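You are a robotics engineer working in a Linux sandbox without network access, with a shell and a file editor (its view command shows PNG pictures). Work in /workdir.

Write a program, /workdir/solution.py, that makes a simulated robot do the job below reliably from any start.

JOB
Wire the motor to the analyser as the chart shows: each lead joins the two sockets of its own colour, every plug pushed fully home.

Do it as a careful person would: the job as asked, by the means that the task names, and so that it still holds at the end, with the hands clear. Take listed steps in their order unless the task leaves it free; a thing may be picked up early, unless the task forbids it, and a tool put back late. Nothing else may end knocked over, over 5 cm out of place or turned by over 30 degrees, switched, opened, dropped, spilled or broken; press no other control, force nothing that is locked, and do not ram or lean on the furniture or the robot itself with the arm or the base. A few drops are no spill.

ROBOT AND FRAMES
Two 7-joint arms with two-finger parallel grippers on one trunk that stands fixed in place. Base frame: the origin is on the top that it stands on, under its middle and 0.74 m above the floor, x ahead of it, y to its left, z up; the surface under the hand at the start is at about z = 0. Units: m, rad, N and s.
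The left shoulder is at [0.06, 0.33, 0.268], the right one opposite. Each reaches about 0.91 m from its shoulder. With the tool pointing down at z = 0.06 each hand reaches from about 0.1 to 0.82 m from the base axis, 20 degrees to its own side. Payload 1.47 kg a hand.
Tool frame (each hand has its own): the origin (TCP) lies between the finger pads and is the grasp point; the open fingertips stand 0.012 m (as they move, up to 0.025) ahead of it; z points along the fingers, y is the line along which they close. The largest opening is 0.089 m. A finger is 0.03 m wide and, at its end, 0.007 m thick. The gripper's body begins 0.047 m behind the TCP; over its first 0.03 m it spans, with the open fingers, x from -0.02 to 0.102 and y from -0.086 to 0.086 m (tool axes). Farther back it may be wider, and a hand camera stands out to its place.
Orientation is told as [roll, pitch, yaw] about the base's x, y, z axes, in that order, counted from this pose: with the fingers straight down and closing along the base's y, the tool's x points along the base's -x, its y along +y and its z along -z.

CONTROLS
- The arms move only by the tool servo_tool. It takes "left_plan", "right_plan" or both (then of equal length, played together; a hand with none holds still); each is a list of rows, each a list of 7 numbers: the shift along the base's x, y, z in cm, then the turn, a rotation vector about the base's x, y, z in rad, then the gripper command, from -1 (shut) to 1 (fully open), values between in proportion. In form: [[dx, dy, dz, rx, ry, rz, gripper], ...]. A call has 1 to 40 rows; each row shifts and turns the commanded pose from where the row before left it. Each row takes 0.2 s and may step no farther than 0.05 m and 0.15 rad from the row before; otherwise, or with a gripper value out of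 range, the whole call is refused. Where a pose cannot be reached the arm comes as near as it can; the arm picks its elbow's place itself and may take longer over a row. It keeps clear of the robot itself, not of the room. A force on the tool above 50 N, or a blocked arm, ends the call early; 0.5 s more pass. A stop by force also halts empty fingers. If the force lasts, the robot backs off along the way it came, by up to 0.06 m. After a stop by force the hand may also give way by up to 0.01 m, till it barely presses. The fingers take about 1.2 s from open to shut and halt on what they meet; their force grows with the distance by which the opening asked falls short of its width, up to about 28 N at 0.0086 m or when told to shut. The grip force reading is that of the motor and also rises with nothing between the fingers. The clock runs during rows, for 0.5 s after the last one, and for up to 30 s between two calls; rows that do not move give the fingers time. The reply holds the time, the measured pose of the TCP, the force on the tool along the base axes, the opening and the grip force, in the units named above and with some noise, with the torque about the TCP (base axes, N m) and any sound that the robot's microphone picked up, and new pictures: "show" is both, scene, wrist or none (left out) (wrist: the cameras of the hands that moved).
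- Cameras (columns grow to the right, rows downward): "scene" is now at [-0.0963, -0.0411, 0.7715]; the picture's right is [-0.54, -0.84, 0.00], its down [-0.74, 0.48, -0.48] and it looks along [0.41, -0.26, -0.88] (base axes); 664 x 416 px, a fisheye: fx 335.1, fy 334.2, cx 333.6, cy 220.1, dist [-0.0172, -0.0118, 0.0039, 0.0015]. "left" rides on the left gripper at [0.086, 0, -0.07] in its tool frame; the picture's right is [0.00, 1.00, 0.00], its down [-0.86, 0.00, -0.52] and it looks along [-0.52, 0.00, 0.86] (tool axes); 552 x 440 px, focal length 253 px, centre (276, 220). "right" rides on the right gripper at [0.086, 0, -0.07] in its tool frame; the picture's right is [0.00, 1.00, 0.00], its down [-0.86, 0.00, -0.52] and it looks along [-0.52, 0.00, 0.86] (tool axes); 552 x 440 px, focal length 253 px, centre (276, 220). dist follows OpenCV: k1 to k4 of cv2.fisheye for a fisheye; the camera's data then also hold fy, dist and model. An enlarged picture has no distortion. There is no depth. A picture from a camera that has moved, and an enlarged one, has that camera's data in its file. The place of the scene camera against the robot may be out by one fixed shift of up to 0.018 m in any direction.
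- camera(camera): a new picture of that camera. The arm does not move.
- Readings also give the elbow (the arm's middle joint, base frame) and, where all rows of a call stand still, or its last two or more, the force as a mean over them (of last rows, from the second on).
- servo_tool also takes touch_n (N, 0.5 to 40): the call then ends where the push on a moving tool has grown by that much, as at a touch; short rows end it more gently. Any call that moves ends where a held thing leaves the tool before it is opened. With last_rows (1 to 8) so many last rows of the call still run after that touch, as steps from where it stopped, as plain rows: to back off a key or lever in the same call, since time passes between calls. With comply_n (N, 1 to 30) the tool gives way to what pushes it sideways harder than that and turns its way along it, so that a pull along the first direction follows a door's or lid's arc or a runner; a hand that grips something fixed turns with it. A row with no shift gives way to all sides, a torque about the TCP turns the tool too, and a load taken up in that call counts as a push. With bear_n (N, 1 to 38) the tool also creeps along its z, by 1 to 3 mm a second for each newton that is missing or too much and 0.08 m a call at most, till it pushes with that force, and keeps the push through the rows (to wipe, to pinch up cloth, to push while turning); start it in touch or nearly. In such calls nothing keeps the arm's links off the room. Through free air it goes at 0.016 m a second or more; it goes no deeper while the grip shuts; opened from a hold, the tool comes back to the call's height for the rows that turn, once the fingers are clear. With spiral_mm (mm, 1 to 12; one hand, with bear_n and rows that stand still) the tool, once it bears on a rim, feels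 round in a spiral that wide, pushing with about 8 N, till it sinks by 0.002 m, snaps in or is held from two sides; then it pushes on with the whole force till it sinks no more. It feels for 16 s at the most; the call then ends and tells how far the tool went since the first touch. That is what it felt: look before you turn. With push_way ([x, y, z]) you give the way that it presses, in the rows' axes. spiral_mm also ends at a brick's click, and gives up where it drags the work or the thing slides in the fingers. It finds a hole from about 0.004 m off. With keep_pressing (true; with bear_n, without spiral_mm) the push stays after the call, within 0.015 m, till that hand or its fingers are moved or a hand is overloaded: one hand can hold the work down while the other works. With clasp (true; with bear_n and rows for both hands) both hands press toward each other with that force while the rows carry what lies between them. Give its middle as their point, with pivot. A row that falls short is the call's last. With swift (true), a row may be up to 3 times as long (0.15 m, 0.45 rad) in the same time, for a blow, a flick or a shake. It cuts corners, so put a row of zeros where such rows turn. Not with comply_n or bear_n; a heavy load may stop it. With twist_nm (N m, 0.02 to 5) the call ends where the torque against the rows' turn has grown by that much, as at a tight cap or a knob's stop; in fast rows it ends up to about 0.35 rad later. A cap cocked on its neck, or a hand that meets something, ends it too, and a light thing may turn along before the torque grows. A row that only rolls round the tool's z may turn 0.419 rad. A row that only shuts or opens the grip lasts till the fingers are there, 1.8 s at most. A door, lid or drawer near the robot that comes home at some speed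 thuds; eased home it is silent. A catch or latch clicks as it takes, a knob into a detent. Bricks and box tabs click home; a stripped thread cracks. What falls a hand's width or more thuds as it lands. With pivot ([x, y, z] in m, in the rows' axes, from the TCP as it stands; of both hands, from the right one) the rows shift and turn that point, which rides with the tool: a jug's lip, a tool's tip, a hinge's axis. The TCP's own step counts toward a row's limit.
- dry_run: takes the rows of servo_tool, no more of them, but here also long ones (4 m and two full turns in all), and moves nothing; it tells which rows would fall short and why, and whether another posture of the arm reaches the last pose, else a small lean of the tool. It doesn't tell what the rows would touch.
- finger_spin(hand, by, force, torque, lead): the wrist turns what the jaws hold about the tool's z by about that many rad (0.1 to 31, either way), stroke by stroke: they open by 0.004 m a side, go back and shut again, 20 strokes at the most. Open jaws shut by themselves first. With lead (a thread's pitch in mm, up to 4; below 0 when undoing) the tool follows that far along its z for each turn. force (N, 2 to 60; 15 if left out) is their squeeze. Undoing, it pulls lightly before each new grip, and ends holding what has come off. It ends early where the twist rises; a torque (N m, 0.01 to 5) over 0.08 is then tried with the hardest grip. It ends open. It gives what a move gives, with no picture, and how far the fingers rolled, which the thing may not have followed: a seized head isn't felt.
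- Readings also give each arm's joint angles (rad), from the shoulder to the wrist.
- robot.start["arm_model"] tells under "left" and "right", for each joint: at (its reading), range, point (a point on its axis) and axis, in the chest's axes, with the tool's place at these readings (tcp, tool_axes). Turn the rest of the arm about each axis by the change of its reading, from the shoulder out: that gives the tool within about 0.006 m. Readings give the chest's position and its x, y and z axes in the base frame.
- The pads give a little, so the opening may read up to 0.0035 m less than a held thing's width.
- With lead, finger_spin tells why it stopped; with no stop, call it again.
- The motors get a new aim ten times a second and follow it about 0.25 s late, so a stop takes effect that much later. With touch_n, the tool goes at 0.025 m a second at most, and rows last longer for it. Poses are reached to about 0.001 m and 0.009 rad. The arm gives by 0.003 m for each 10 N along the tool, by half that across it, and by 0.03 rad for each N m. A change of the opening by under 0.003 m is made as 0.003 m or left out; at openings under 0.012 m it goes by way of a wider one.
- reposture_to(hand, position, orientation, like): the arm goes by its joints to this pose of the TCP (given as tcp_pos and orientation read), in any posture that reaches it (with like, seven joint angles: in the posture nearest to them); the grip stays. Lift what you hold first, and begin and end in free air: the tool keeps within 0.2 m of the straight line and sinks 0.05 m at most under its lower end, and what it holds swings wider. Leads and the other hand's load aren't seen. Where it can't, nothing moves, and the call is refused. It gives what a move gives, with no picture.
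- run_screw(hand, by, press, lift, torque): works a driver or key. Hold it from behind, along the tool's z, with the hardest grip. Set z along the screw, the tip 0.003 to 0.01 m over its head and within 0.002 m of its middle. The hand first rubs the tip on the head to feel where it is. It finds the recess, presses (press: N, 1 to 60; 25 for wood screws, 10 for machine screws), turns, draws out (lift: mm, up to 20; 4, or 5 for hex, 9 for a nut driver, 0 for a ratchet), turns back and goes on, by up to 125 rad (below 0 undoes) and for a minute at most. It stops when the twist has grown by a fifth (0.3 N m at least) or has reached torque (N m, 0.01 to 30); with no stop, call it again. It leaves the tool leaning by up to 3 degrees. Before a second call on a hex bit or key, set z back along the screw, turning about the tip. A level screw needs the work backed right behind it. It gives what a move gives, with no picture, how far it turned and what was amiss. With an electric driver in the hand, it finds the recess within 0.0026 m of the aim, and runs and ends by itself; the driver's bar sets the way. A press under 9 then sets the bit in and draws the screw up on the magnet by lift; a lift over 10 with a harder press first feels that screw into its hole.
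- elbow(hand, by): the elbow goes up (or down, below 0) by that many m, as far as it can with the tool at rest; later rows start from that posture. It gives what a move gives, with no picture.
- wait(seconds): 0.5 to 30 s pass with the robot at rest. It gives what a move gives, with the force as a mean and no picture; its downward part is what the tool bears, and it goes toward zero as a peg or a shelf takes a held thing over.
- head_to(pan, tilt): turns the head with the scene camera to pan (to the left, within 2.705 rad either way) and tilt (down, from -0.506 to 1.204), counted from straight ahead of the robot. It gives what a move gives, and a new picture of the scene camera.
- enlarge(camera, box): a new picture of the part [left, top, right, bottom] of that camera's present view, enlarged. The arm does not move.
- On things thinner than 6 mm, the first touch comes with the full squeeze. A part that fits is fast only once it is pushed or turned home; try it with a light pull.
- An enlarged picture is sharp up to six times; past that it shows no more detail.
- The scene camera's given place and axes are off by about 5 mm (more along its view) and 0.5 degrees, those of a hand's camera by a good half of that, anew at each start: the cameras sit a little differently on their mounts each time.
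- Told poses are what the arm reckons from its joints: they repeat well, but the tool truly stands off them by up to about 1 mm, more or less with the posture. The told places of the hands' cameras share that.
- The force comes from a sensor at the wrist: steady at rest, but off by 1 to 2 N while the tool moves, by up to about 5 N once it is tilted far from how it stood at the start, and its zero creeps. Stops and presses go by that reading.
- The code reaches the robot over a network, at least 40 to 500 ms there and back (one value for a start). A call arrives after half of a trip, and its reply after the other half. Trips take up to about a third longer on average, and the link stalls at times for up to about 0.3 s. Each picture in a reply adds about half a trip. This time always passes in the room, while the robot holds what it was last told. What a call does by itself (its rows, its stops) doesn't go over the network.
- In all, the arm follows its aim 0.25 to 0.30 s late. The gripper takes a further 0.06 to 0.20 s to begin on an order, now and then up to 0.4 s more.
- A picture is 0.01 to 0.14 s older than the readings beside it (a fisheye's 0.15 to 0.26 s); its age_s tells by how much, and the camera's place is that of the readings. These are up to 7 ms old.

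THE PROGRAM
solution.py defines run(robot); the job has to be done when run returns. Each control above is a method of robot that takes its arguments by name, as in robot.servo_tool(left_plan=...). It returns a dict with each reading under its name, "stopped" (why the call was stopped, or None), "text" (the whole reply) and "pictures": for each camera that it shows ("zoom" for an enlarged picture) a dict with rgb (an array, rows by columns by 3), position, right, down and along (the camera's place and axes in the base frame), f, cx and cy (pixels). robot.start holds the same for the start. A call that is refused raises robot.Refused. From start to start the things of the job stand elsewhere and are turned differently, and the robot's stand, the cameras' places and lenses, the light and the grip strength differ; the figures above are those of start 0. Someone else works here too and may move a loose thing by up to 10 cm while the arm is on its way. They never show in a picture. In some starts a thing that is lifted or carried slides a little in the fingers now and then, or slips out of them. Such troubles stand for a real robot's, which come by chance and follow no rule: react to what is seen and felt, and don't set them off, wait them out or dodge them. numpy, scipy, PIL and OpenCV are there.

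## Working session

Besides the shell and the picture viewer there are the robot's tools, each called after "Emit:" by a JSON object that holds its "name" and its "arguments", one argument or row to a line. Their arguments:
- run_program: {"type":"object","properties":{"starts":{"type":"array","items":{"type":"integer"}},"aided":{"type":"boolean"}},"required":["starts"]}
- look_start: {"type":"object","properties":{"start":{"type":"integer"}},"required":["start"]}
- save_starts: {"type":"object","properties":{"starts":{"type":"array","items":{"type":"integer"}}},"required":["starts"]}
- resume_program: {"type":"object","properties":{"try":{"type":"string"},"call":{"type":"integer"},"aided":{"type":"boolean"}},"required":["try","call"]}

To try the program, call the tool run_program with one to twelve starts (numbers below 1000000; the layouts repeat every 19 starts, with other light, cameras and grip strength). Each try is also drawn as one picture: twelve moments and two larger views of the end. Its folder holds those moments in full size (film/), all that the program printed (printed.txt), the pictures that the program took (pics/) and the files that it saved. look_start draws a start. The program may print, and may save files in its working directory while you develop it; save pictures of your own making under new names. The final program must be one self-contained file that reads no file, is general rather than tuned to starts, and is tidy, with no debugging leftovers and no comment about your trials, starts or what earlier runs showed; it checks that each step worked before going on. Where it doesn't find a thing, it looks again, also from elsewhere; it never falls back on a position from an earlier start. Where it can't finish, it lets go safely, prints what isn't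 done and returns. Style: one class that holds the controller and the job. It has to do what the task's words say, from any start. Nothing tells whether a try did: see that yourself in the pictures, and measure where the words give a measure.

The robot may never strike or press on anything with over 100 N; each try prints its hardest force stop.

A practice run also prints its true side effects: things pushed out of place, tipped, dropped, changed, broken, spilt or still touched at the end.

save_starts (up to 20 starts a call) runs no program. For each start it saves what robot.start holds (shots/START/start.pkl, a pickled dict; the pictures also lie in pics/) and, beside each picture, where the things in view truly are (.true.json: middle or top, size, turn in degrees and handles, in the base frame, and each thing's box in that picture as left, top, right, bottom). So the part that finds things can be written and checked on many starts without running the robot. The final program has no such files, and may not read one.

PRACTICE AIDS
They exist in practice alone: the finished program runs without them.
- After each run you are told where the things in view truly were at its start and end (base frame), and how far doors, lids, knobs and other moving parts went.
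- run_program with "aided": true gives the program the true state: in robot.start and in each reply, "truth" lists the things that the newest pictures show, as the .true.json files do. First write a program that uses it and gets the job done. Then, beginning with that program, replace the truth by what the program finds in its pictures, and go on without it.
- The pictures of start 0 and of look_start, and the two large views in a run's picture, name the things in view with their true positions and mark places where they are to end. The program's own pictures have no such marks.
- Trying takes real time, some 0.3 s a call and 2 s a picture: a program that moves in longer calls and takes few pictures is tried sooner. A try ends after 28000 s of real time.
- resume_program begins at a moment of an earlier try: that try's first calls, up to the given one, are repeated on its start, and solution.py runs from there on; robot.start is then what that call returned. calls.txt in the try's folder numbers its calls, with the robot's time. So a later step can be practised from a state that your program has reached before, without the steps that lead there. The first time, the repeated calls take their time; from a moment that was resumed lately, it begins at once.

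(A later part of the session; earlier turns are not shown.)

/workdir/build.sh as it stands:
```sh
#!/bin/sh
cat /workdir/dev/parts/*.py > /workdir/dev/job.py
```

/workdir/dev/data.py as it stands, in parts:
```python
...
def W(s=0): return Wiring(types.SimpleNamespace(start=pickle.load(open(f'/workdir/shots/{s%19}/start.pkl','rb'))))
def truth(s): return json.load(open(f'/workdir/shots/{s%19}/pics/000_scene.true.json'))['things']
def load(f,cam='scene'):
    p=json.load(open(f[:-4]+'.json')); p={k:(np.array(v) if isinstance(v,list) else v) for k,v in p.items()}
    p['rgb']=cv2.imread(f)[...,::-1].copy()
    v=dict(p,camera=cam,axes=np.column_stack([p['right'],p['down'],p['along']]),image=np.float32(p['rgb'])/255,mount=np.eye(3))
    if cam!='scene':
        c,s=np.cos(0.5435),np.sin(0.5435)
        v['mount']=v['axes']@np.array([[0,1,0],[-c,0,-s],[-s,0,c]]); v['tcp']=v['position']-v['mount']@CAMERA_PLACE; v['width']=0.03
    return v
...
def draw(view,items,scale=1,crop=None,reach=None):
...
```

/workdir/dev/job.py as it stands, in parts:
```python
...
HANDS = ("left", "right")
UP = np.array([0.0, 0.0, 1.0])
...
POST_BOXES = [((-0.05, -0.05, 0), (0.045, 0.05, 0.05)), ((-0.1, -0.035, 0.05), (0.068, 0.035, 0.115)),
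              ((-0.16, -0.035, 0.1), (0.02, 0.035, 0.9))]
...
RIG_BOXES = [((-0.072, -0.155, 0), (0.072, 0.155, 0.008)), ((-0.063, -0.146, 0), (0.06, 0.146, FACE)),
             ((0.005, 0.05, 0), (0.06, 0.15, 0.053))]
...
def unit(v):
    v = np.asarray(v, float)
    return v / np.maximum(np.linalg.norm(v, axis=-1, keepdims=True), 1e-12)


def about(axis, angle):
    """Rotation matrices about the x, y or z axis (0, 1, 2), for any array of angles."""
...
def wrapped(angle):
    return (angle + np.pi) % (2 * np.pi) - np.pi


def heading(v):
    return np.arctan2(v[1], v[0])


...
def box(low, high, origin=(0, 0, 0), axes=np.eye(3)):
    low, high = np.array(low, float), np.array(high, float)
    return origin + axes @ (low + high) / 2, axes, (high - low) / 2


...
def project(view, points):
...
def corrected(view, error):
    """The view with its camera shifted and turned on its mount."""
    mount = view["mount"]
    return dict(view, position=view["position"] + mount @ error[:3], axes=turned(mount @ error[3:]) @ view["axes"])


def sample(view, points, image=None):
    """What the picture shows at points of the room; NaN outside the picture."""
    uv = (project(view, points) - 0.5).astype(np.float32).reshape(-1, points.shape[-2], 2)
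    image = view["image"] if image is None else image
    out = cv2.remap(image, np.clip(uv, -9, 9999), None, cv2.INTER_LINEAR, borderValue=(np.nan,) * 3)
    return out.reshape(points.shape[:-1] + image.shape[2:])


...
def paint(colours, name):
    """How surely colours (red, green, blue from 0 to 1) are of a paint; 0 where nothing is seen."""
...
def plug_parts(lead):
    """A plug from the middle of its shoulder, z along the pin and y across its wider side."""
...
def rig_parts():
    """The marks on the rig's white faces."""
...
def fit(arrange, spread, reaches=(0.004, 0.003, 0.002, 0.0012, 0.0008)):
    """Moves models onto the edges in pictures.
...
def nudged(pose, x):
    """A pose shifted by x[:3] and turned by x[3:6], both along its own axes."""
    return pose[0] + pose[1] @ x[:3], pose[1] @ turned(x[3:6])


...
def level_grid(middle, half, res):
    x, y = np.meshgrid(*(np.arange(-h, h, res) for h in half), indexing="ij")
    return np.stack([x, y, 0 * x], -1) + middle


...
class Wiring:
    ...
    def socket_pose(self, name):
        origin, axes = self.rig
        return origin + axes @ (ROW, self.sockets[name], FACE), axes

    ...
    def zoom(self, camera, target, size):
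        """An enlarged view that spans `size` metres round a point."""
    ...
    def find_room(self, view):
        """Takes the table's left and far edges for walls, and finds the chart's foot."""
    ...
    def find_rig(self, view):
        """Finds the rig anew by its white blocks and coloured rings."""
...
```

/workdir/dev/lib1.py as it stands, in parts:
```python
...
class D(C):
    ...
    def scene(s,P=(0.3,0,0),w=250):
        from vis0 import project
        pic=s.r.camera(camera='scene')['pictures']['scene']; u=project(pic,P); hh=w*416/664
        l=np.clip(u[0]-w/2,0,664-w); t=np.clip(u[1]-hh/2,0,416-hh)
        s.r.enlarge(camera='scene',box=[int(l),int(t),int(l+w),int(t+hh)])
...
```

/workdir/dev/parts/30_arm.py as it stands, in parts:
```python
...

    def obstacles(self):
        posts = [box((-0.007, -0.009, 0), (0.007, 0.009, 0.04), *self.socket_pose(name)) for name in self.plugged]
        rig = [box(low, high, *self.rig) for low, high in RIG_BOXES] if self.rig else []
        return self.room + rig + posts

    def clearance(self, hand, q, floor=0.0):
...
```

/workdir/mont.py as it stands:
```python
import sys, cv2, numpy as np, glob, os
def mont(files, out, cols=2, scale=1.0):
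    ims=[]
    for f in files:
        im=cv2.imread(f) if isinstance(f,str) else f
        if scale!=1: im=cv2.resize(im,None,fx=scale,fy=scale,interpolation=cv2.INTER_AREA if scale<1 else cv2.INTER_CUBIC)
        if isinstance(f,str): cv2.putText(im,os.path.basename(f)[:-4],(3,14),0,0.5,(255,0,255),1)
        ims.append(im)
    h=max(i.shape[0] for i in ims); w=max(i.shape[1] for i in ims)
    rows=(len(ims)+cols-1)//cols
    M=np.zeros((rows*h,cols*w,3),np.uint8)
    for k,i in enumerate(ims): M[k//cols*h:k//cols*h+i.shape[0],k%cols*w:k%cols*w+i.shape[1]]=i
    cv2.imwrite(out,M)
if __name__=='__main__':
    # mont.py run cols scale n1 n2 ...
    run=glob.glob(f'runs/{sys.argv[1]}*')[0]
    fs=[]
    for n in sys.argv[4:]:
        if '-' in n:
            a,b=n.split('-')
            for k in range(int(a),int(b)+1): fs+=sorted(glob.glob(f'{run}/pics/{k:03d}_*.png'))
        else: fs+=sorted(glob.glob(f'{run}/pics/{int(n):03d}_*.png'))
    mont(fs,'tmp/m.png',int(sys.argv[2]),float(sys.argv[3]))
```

View /workdir/tmp/m.png

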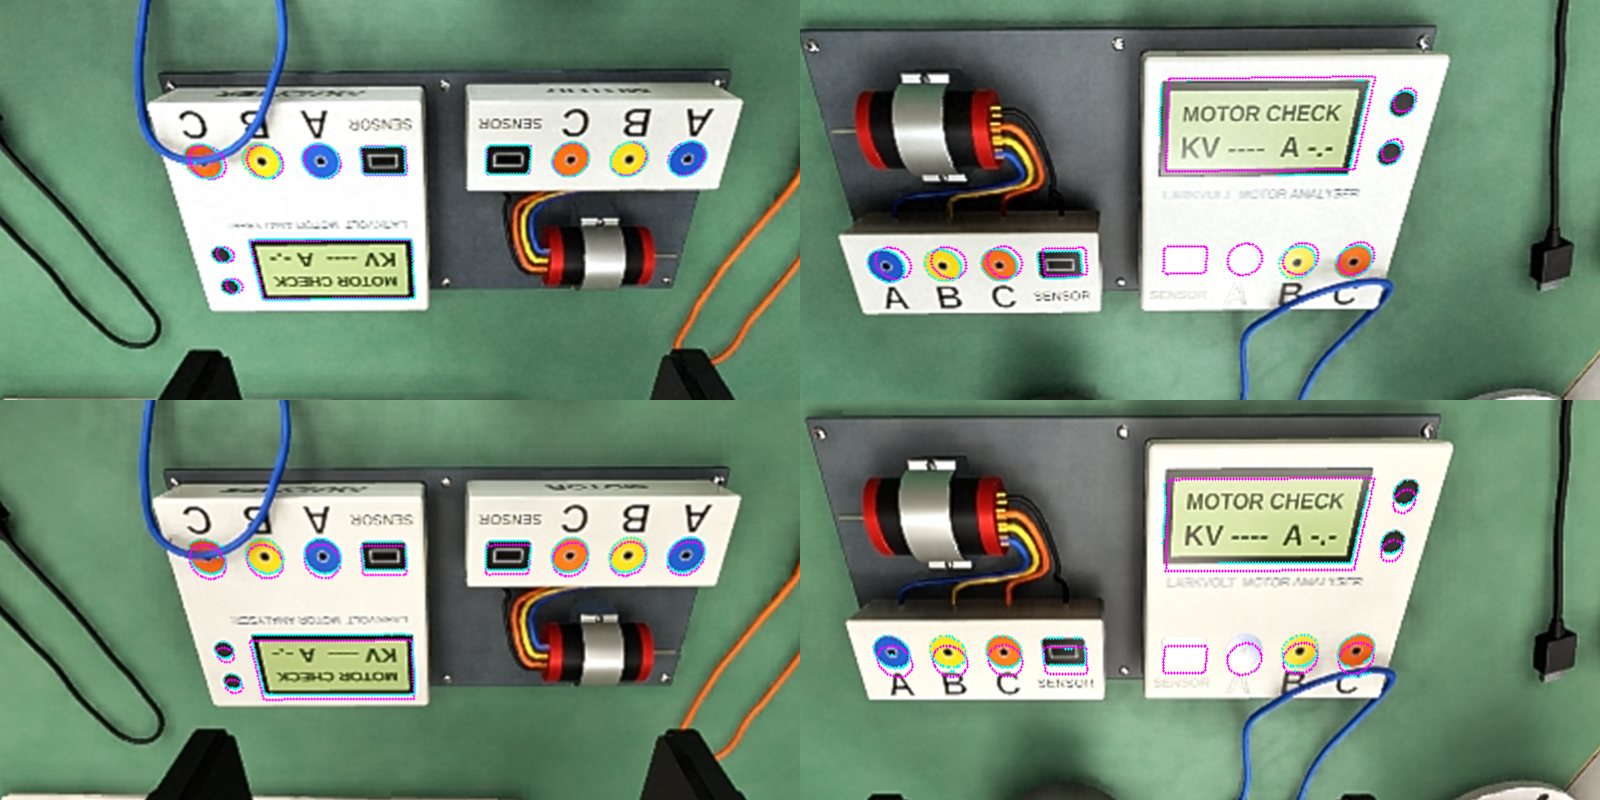

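```bash
cd /workdir; cat > dev/parts/16_plugs.py <<'E'

def plug_axes(direction, roll=0.0):
    """Axes of a plug whose pin points that way: x upward, y level but for the roll."""
    across = unit(np.cross(direction, UP + 1e-6))
    return np.column_stack([np.cross(across, direction), across, direction]) @ about(2, roll)


def rest_height(parts, axes):
    return -min((corners @ axes[2]).min() for corners, _ in parts)


def finger_hulls(width):
    """Convex parts of the gripper that its own camera sees, in tool axes."""
    hulls = [[(x, y, z) for x in (-0.04, 0.036) for y in (-0.06, 0.06) for z in (-0.06, -0.04)]]
    for side in (-1, 1):
        inner = width / 2 - 0.001
        finger = [(inner, -0.02), (inner, 0.026), (inner + 0.01, 0.026), (inner + 0.017, 0.02), (inner + 0.02, -0.03)]
        links = [(inner, -0.012), (inner + 0.02, -0.012), (0.088, -0.05), (0.01, -0.05)]
        hulls += [[(x, side * y, z) for x in (-0.017, 0.017) for y, z in part] for part in (finger, links)]
    return [np.array(hull) for hull in hulls]


def box_corners(centre, axes, half):
    return centre + np.array([(x, y, z) for x in (-1, 1) for y in (-1, 1) for z in (-1, 1)]) * half @ axes.T


def likeness(maps, lead, middles, directions):
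    """How well plugs with these body middles and pin directions agree with the paint maps of views."""
    half = 0.0085 if lead == "black" else 0.0065
    pin = 0.004 if lead == "black" else 0.0
    inside = [(s, t * half) for s in (-0.009, -0.003, 0.003, 0.009) for t in (-0.65, 0, 0.65)]
    inside += [(-0.015, -0.002), (-0.015, 0.002), (-0.019, 0), (-0.023, 0), (-0.028, 0)]
    outside = [(s, t * (half + 0.003)) for s in (-0.009, 0, 0.009) for t in (-1, 1)]
    outside += [(s, t) for s in (-0.019, 0.017, 0.021) for t in (-0.006, 0.006)] + [(0.031, 0), (0.035, 0)]
    metal = [(s, t * pin) for s in (0.016, 0.019) for t in (-1, 1)]
    s, t = np.array(inside + outside + metal).T
    a, b = len(inside), len(inside) + len(outside)
    score = 0
    for view, colours in maps:
        side = unit(np.cross(directions, middles - view["position"]))
        points = middles[:, None] + s[:, None] * directions[:, None] + t[:, None] * side[:, None]
        seen = np.nan_to_num(sample(view, points, colours))
        score = score + seen[:, :a, 0].mean(1) - seen[:, a:b, 0].mean(1) + 0.25 * seen[:, b:, 1].mean(1)
    return score / len(maps)

E
cat > dev/parts/50_find.py <<'E'

    # ------------------------------------------------------------------ finding plugs

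    def paint_map(self, view, lead):
        """A picture of the lead's paint, of pin metal and of thick spots of the paint, without what is known."""
        origin, axes = self.rig
        known = [box_corners(*b) for b in self.room[:len(POST_BOXES)] + self.room[-1:]]
        known += [origin + corners @ axes.T for corners, _ in rig_parts()]
        known += [box_corners(*box(*RIG_BOXES[-1], *self.rig))] + [box_corners(*b) for b in self.standing_plugs()]
        if view["camera"] in HANDS:
            known += [view["tcp"] + hull @ view["mount"].T for hull in finger_hulls(view["width"])]
        own = paint(view["image"], lead)
        metal = paint(view["image"], "silver" if lead == "black" else "gold") * (1 - own * (lead == "black"))
        for corners in known:
            if ((corners - view["position"]) @ view["axes"][:, 2] > 0.01).all():
                cv2.fillConvexPoly(own, cv2.convexHull(project(view, corners).clip(-2e4, 2e4).astype(np.int32)), 0)
        pixel = max(view["position"][2], 0.1) / max(-view["axes"][2, 2], 0.7) / view["f"]
        near, wide = (cv2.GaussianBlur(own, (0, 0), blur / pixel) for blur in (0.0035, 0.012))
        return view, cv2.GaussianBlur(np.dstack([own, metal, near - 0.7 * wide]), (0, 0), 0.0005 / pixel)

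    def guesses(self, views, lead, middle, half, heights):
        """Rough poses of loose plugs round a point, best first."""
        maps = [self.paint_map(view, lead) for view in views]
        plan = level_grid(middle * (1, 1, 0), half, 0.003)
        grid = np.stack([plan + z * UP for z in heights])
        thick = np.min([np.nan_to_num(sample(view, grid, colours)[..., 2]) for view, colours in maps], 0)
        cells = np.argwhere(thick > 0.3)
        spots, rank = grid[tuple(cells.T)], thick[tuple(cells.T)]
        tilts = (0, 0.33) if len(heights) == 1 else np.arange(-0.6, 1.3, 0.3)
        ways = np.array([(np.cos(yaw) * np.cos(tilt), np.sin(yaw) * np.cos(tilt), -np.sin(tilt))
                         for yaw in np.arange(0, 2 * np.pi, 0.17) for tilt in tilts])
        rng = np.random.default_rng(0)
        free = (1, 1, len(heights) > 1)
        found = []
        while len(spots) and len(found) < 16:
            spot = spots[rank.argmax()]
            others = np.linalg.norm(spots - spot, axis=1) > 0.014
            spots, rank = spots[others], rank[others]
            first = ways[likeness(maps, lead, np.tile(spot, (len(ways), 1)), ways).argmax()]
            for way in (first, first * (-1, -1, 1)):
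                place = spot
                for wobble in (1, 0.5, 0.25):
                    places = place + np.r_[[(0, 0, 0)], rng.normal(0, 0.004 * wobble, (150, 3))] * free
                    tried = unit(way + np.r_[[(0, 0, 0)], rng.normal(0, 0.25 * wobble, (150, 3))] * free)
                    score = likeness(maps, lead, places, tried)
                    place, way = places[score.argmax()], tried[score.argmax()]
                found.append((score.max(), (place + 0.012 * way, plug_axes(way))))
        return [pose for score, pose in sorted(found, key=lambda f: -f[0]) if score > 0.55]

    def measure(self, views, lead, pose, lying):
        """Fits a plug to the edges in views; older views may be off a little. Gives its pose and the share seen."""
        parts = plug_parts(lead)

        def place(x):
            p, R = nudged(pose, x)
            return (np.r_[p[:2], rest_height(parts, R) + x[6]] if lying else p), R

        def arrange(x):
            p, R = place(x)
            return [(view, parts, (p + shift, R)) for view, shift in zip(views, np.r_[0, 0, 0, x[7:]].reshape(-1, 3))]

        spread = [0.01, 0.01, 0.01, 0.2, 0.2, 0.25 if lead == "black" else 0.1, 0.001]
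        for view in views[1:]:
            spread += [0.001 if view["camera"] in HANDS else 0.003] * 3
        x, shares = fit(arrange, spread)
        return place(x), shares

    def loose_plugs(self, views, lead, middle, half, most=2):
        """The loose plugs of a lead round a point as (share of the outline seen, pose), best first."""
        found = []
        searches = [(views[:1], [0.0065])] + [(views[:2], np.arange(0.007, 0.15, 0.004))] * (len(views) > 1)
        for used, heights in searches:
            for p, R in self.guesses(used, lead, middle, half, heights)[:2 * most + 2]:
                if any(share > 0.6 and np.linalg.norm(p - pose[0]) < 0.026 for share, pose in found):
                    continue
                for roll in (0, np.pi / 2) if lead == "black" else (0,):
                    pose, shares = self.measure(used, lead, (p, R @ about(2, roll)), len(used) == 1)
                    found.append((np.mean(shares), pose))
                    if found[-1][0] > 0.6:
                        break
            if sum(share > 0.6 for share, _ in found) >= most:
                break
        distinct = []
        for share, (p, R) in sorted(found, key=lambda f: -f[0]):
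            body = p - 0.012 * R[:, 2]
            if share > 0.3 and all(np.linalg.norm(body - q + 0.012 * S[:, 2]) > 0.011 for _, (q, S) in distinct):
                distinct.append((share, (p, R)))
        return distinct[:most]
E
python3 - <<'E'
f='/workdir/dev/parts/30_arm.py'; s=open(f).read()
s=s.replace("""    def obstacles(self):
        posts = [box((-0.007, -0.009, 0), (0.007, 0.009, 0.04), *self.socket_pose(name)) for name in self.plugged]
        rig = [box(low, high, *self.rig) for low, high in RIG_BOXES] if self.rig else []
        return self.room + rig + posts
""","""    def standing_plugs(self):
        return [box((-0.007, -0.008, 0), (0.007, 0.008, 0.036), *self.socket_pose(socket)) for socket in self.plugged]

    def obstacles(self):
        rig = [box(low, high, *self.rig) for low, high in RIG_BOXES] if self.rig else []
        return self.room + rig + self.standing_plugs()
""")
open(f,'w').write(s)
E
./build.sh; cat > tmp/t4.py <<'E'
import sys; sys.path.insert(0,'dev')
from data import *
ims=[]
for d in sorted(glob.glob('runs/01[345]_*'))[3:]:
    s=int(d.split('start')[1]); f=[x for x in sorted(glob.glob(d+'/pics/*scene.png')) if '000_' not in x][0]
    v=load(f); w=W(s); T=truth(s); g=[t for t in T if t['name']=='motor test rig'][0]
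    zs=[load(x) for x in sorted(glob.glob(d+'/pics/*zoom.png'))]
    rig=w.find_rig(v)[0]; w.rig=(np.array(g['centre'])*[1,1,0],about(2,np.radians(g['yaw']+90))); e0=np.r_[w.rig[0]-rig[0],0,0,0]
    x,sh=fit(lambda x:[(corrected(z,e0+x),rig_parts(),w.rig) for z in zs],[.01]*3+[.009]*3,(0.008,0.006,0.004,0.002,0.0015))
    zs=[corrected(z,e0+x) for z in zs]; w.find_room(corrected(v,e0+x)); print(s,e0+x,np.array(sh))
    for lead,z in (('yellow',zs[0]),('orange',zs[0]),('blue',zs[1]),('black',zs[1])):
        t=time.time(); r=w.loose_plugs([z],lead,np.array([0.25,0.21 if z is zs[0] else -0.21,0]),(0.3,0.3),3); out=[]
        for sh,(p,R) in r:
            c=p-R[:,2]*(0.0125 if lead=='black' else 0.01); tt=min([t for t in T if 'plug' in t['name']],key=lambda t:np.linalg.norm(c-t['centre']))
            out.append('%.2f %s yaw%.0f tilt%.0f roll%.0f'%(sh,((c-tt['centre'])*1000).round(0),np.degrees(wrapped(heading(R[:,2])-np.radians(tt['yaw']+90))),np.degrees(-np.arcsin(R[2,2])),np.degrees(np.arcsin(R[2,1]))))
            if len(ims)<24: ims.append(draw(z,[(plug_parts(lead),(p,R))],3,240))
        print('  ',lead,out,'%.1f'%(time.time()-t))
mont(ims,'tmp/m.png',8,1)
E
python3 tmp/t4.py
```

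```text
23 [ 0.0088 -0.0065 -0.0149 -0.0049 -0.0098 -0.0069] [0.8244 0.7214]
   yellow ['0.68 [-1.  2.  1.] yaw-1 tilt-1 roll4', '0.53 [-1.  3.  1.] yaw-1 tilt2 roll2'] 0.3
   orange ['0.72 [-0.  2.  1.] yaw-2 tilt-0 roll4', '0.65 [0. 2. 1.] yaw-2 tilt-0 roll4'] 0.3
   blue ['0.62 [-2.  0.  1.] yaw-1 tilt0 roll-0', '0.56 [-3.  1.  4.] yaw8 tilt21 roll0'] 0.3
   black ['0.60 [-2. -1.  0.] yaw-0 tilt-2 roll-1', '0.59 [-2. -1.  0.] yaw0 tilt-0 roll-1'] 0.4
20 [-0.013   0.0179 -0.0099 -0.0105 -0.0101  0.0039] [0.8343 0.7288]
   yellow ['0.68 [-2. -0.  1.] yaw0 tilt-4 roll0', '0.67 [-4. -1.  3.] yaw0 tilt17 roll3'] 0.2
   orange ['0.56 [-3. -0.  1.] yaw-0 tilt-3 roll1', '0.48 [-6. -2.  9.] yaw-14 tilt37 roll-1'] 0.3
   blue ['0.55 [-0. -2.  1.] yaw-1 tilt-1 roll-0', '0.53 [ 0. -2.  1.] yaw-1 tilt-1 roll-0'] 0.4
   black ['0.73 [ 0. -5.  1.] yaw-1 tilt-3 roll-1', '0.68 [ 1. -4.  0.] yaw-0 tilt-2 roll-1'] 0.3
21 [-0.0133 -0.0014 -0.0075 -0.0148 -0.0112 -0.0053] [0.7052 0.7218]
   yellow ['0.66 [-2.  0.  1.] yaw1 tilt-2 roll1', '0.57 [-2.  0.  1.] yaw2 tilt-3 roll0'] 0.3
   orange ['0.47 [-2.  0.  1.] yaw1 tilt-2 roll-1', '0.45 [-3.  1.  2.] yaw-0 tilt9 roll-1'] 0.3
   blue ['0.63 [-1.  0.  1.] yaw-2 tilt-2 roll0', '0.57 [-0. -0.  1.] yaw-2 tilt-2 roll1'] 0.3
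   black ['0.62 [-2. -0.  4.] yaw13 tilt16 roll6', '0.62 [ 0. -2.  1.] yaw1 tilt1 roll6'] 0.3
22 [ 0.0028  0.0057 -0.0011 -0.0128 -0.0006 -0.015 ] [0.7065 0.6183]
   yellow ['0.68 [ 2. -0.  1.] yaw0 tilt-2 roll-1', '0.66 [1. 0. 1.] yaw-0 tilt-2 roll0'] 0.2
   orange ['0.68 [-3. -3.  7.] yaw-20 tilt32 roll-2', '0.65 [-1. -2.  5.] yaw-17 tilt24 roll-3'] 0.2
   blue ['0.73 [-2. -3.  1.] yaw1 tilt0 roll-4', '0.67 [-2. -3.  1.] yaw1 tilt2 roll-5'] 0.2
   black ['0.80 [-3. -3.  1.] yaw-0 tilt-4 roll-1', '0.73 [-4. -3.  1.] yaw-1 tilt-4 roll-0', '0.36 [ -19. -211.    3.] yaw-147 tilt1 roll-89'] 0.3
26 [-0.0158  0.0004 -0.0051 -0.0053 -0.0028 -0.0124] [0.7912 0.7018]
   yellow ['0.62 [ 2. -1.  1.] yaw-0 tilt-3 roll1', '0.58 [ 2. -0.  1.] yaw-1 tilt-2 roll2'] 0.2
   orange ['0.54 [ 1. -0.  3.] yaw-8 tilt19 roll0', '0.46 [1. 1. 1.] yaw-2 tilt1 roll1'] 0.2
   blue ['0.52 [-3.  1.  1.] yaw-1 tilt-1 roll-8', '0.51 [-2.  1.  1.] yaw-2 tilt-0 roll1'] 0.2
   black ['0.67 [-3. -2.  3.] yaw6 tilt12 roll-7', '0.61 [-4. -2.  5.] yaw11 tilt18 roll10'] 0.3
26 [-0.0158  0.0003 -0.0049 -0.0049 -0.0026 -0.0129] [0.7943 0.7031]
   yellow ['0.64 [ 2. -1.  1.] yaw0 tilt-3 roll1', '0.51 [3. 0. 1.] yaw-2 tilt1 roll1'] 0.2
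   orange ['0.54 [ 1. -0.  3.] yaw-8 tilt19 roll0', '0.43 [1. 1. 1.] yaw1 tilt-2 roll-1'] 0.2
   blue ['0.59 [-3.  1.  1.] yaw-0 tilt-0 roll-9', '0.49 [-3.  1.  1.] yaw-2 tilt0 roll1'] 0.3
   black ['0.66 [-4. -2.  5.] yaw10 tilt19 roll-7', '0.61 [-4. -2.  4.] yaw11 tilt17 roll9'] 0.3
```

View /workdir/tmp/m.png

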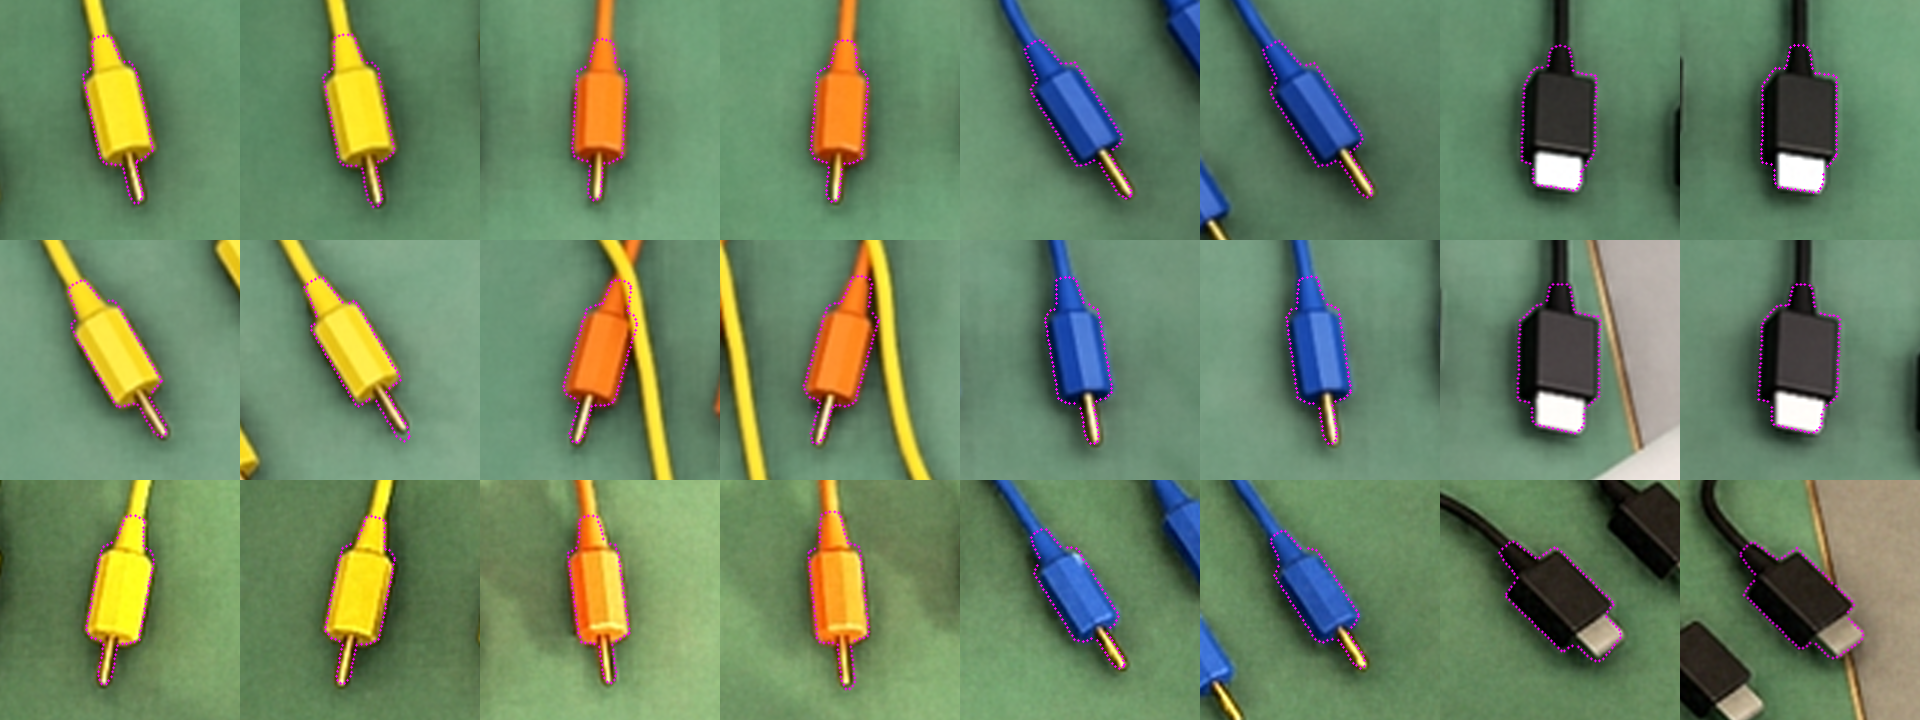

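```bash
cd /workdir; ls; ls dev dev/parts runs; cat dev/build.sh 2>/dev/null || cat build.sh; wc -l dev/parts/*.py
```

```text
build.sh
dev
mont.py
pics
runs
shots
solution.py
start0
tmp
dev:
__pycache__
data.py
job.py
kin.py
kin0.py
lib0.py
lib1.py
parts
vis0.py

dev/parts:
00_head.py
05_things.py
10_geometry.py
12_views.py
14_vision.py
16_plugs.py
20_class.py
30_arm.py
40_look.py
45_survey.py
50_find.py

runs:
002_start0
003_start0
004_start0
005_start0
006_start0
006_start19
007_start19
008_start19
009_start19
010_start19
011_start19
012_start19
013_start20
013_start21
013_start22
013_start23
014_start20
014_start21
014_start22
014_start26
015_start26
#!/bin/sh
cat /workdir/dev/parts/*.py > /workdir/dev/job.py
   47 dev/parts/00_head.py
   21 dev/parts/05_things.py
   66 dev/parts/10_geometry.py
   25 dev/parts/12_views.py
  191 dev/parts/14_vision.py
   45 dev/parts/16_plugs.py
   20 dev/parts/20_class.py
  218 dev/parts/30_arm.py
   33 dev/parts/40_look.py
   42 dev/parts/45_survey.py
   88 dev/parts/50_find.py
  796 total
```

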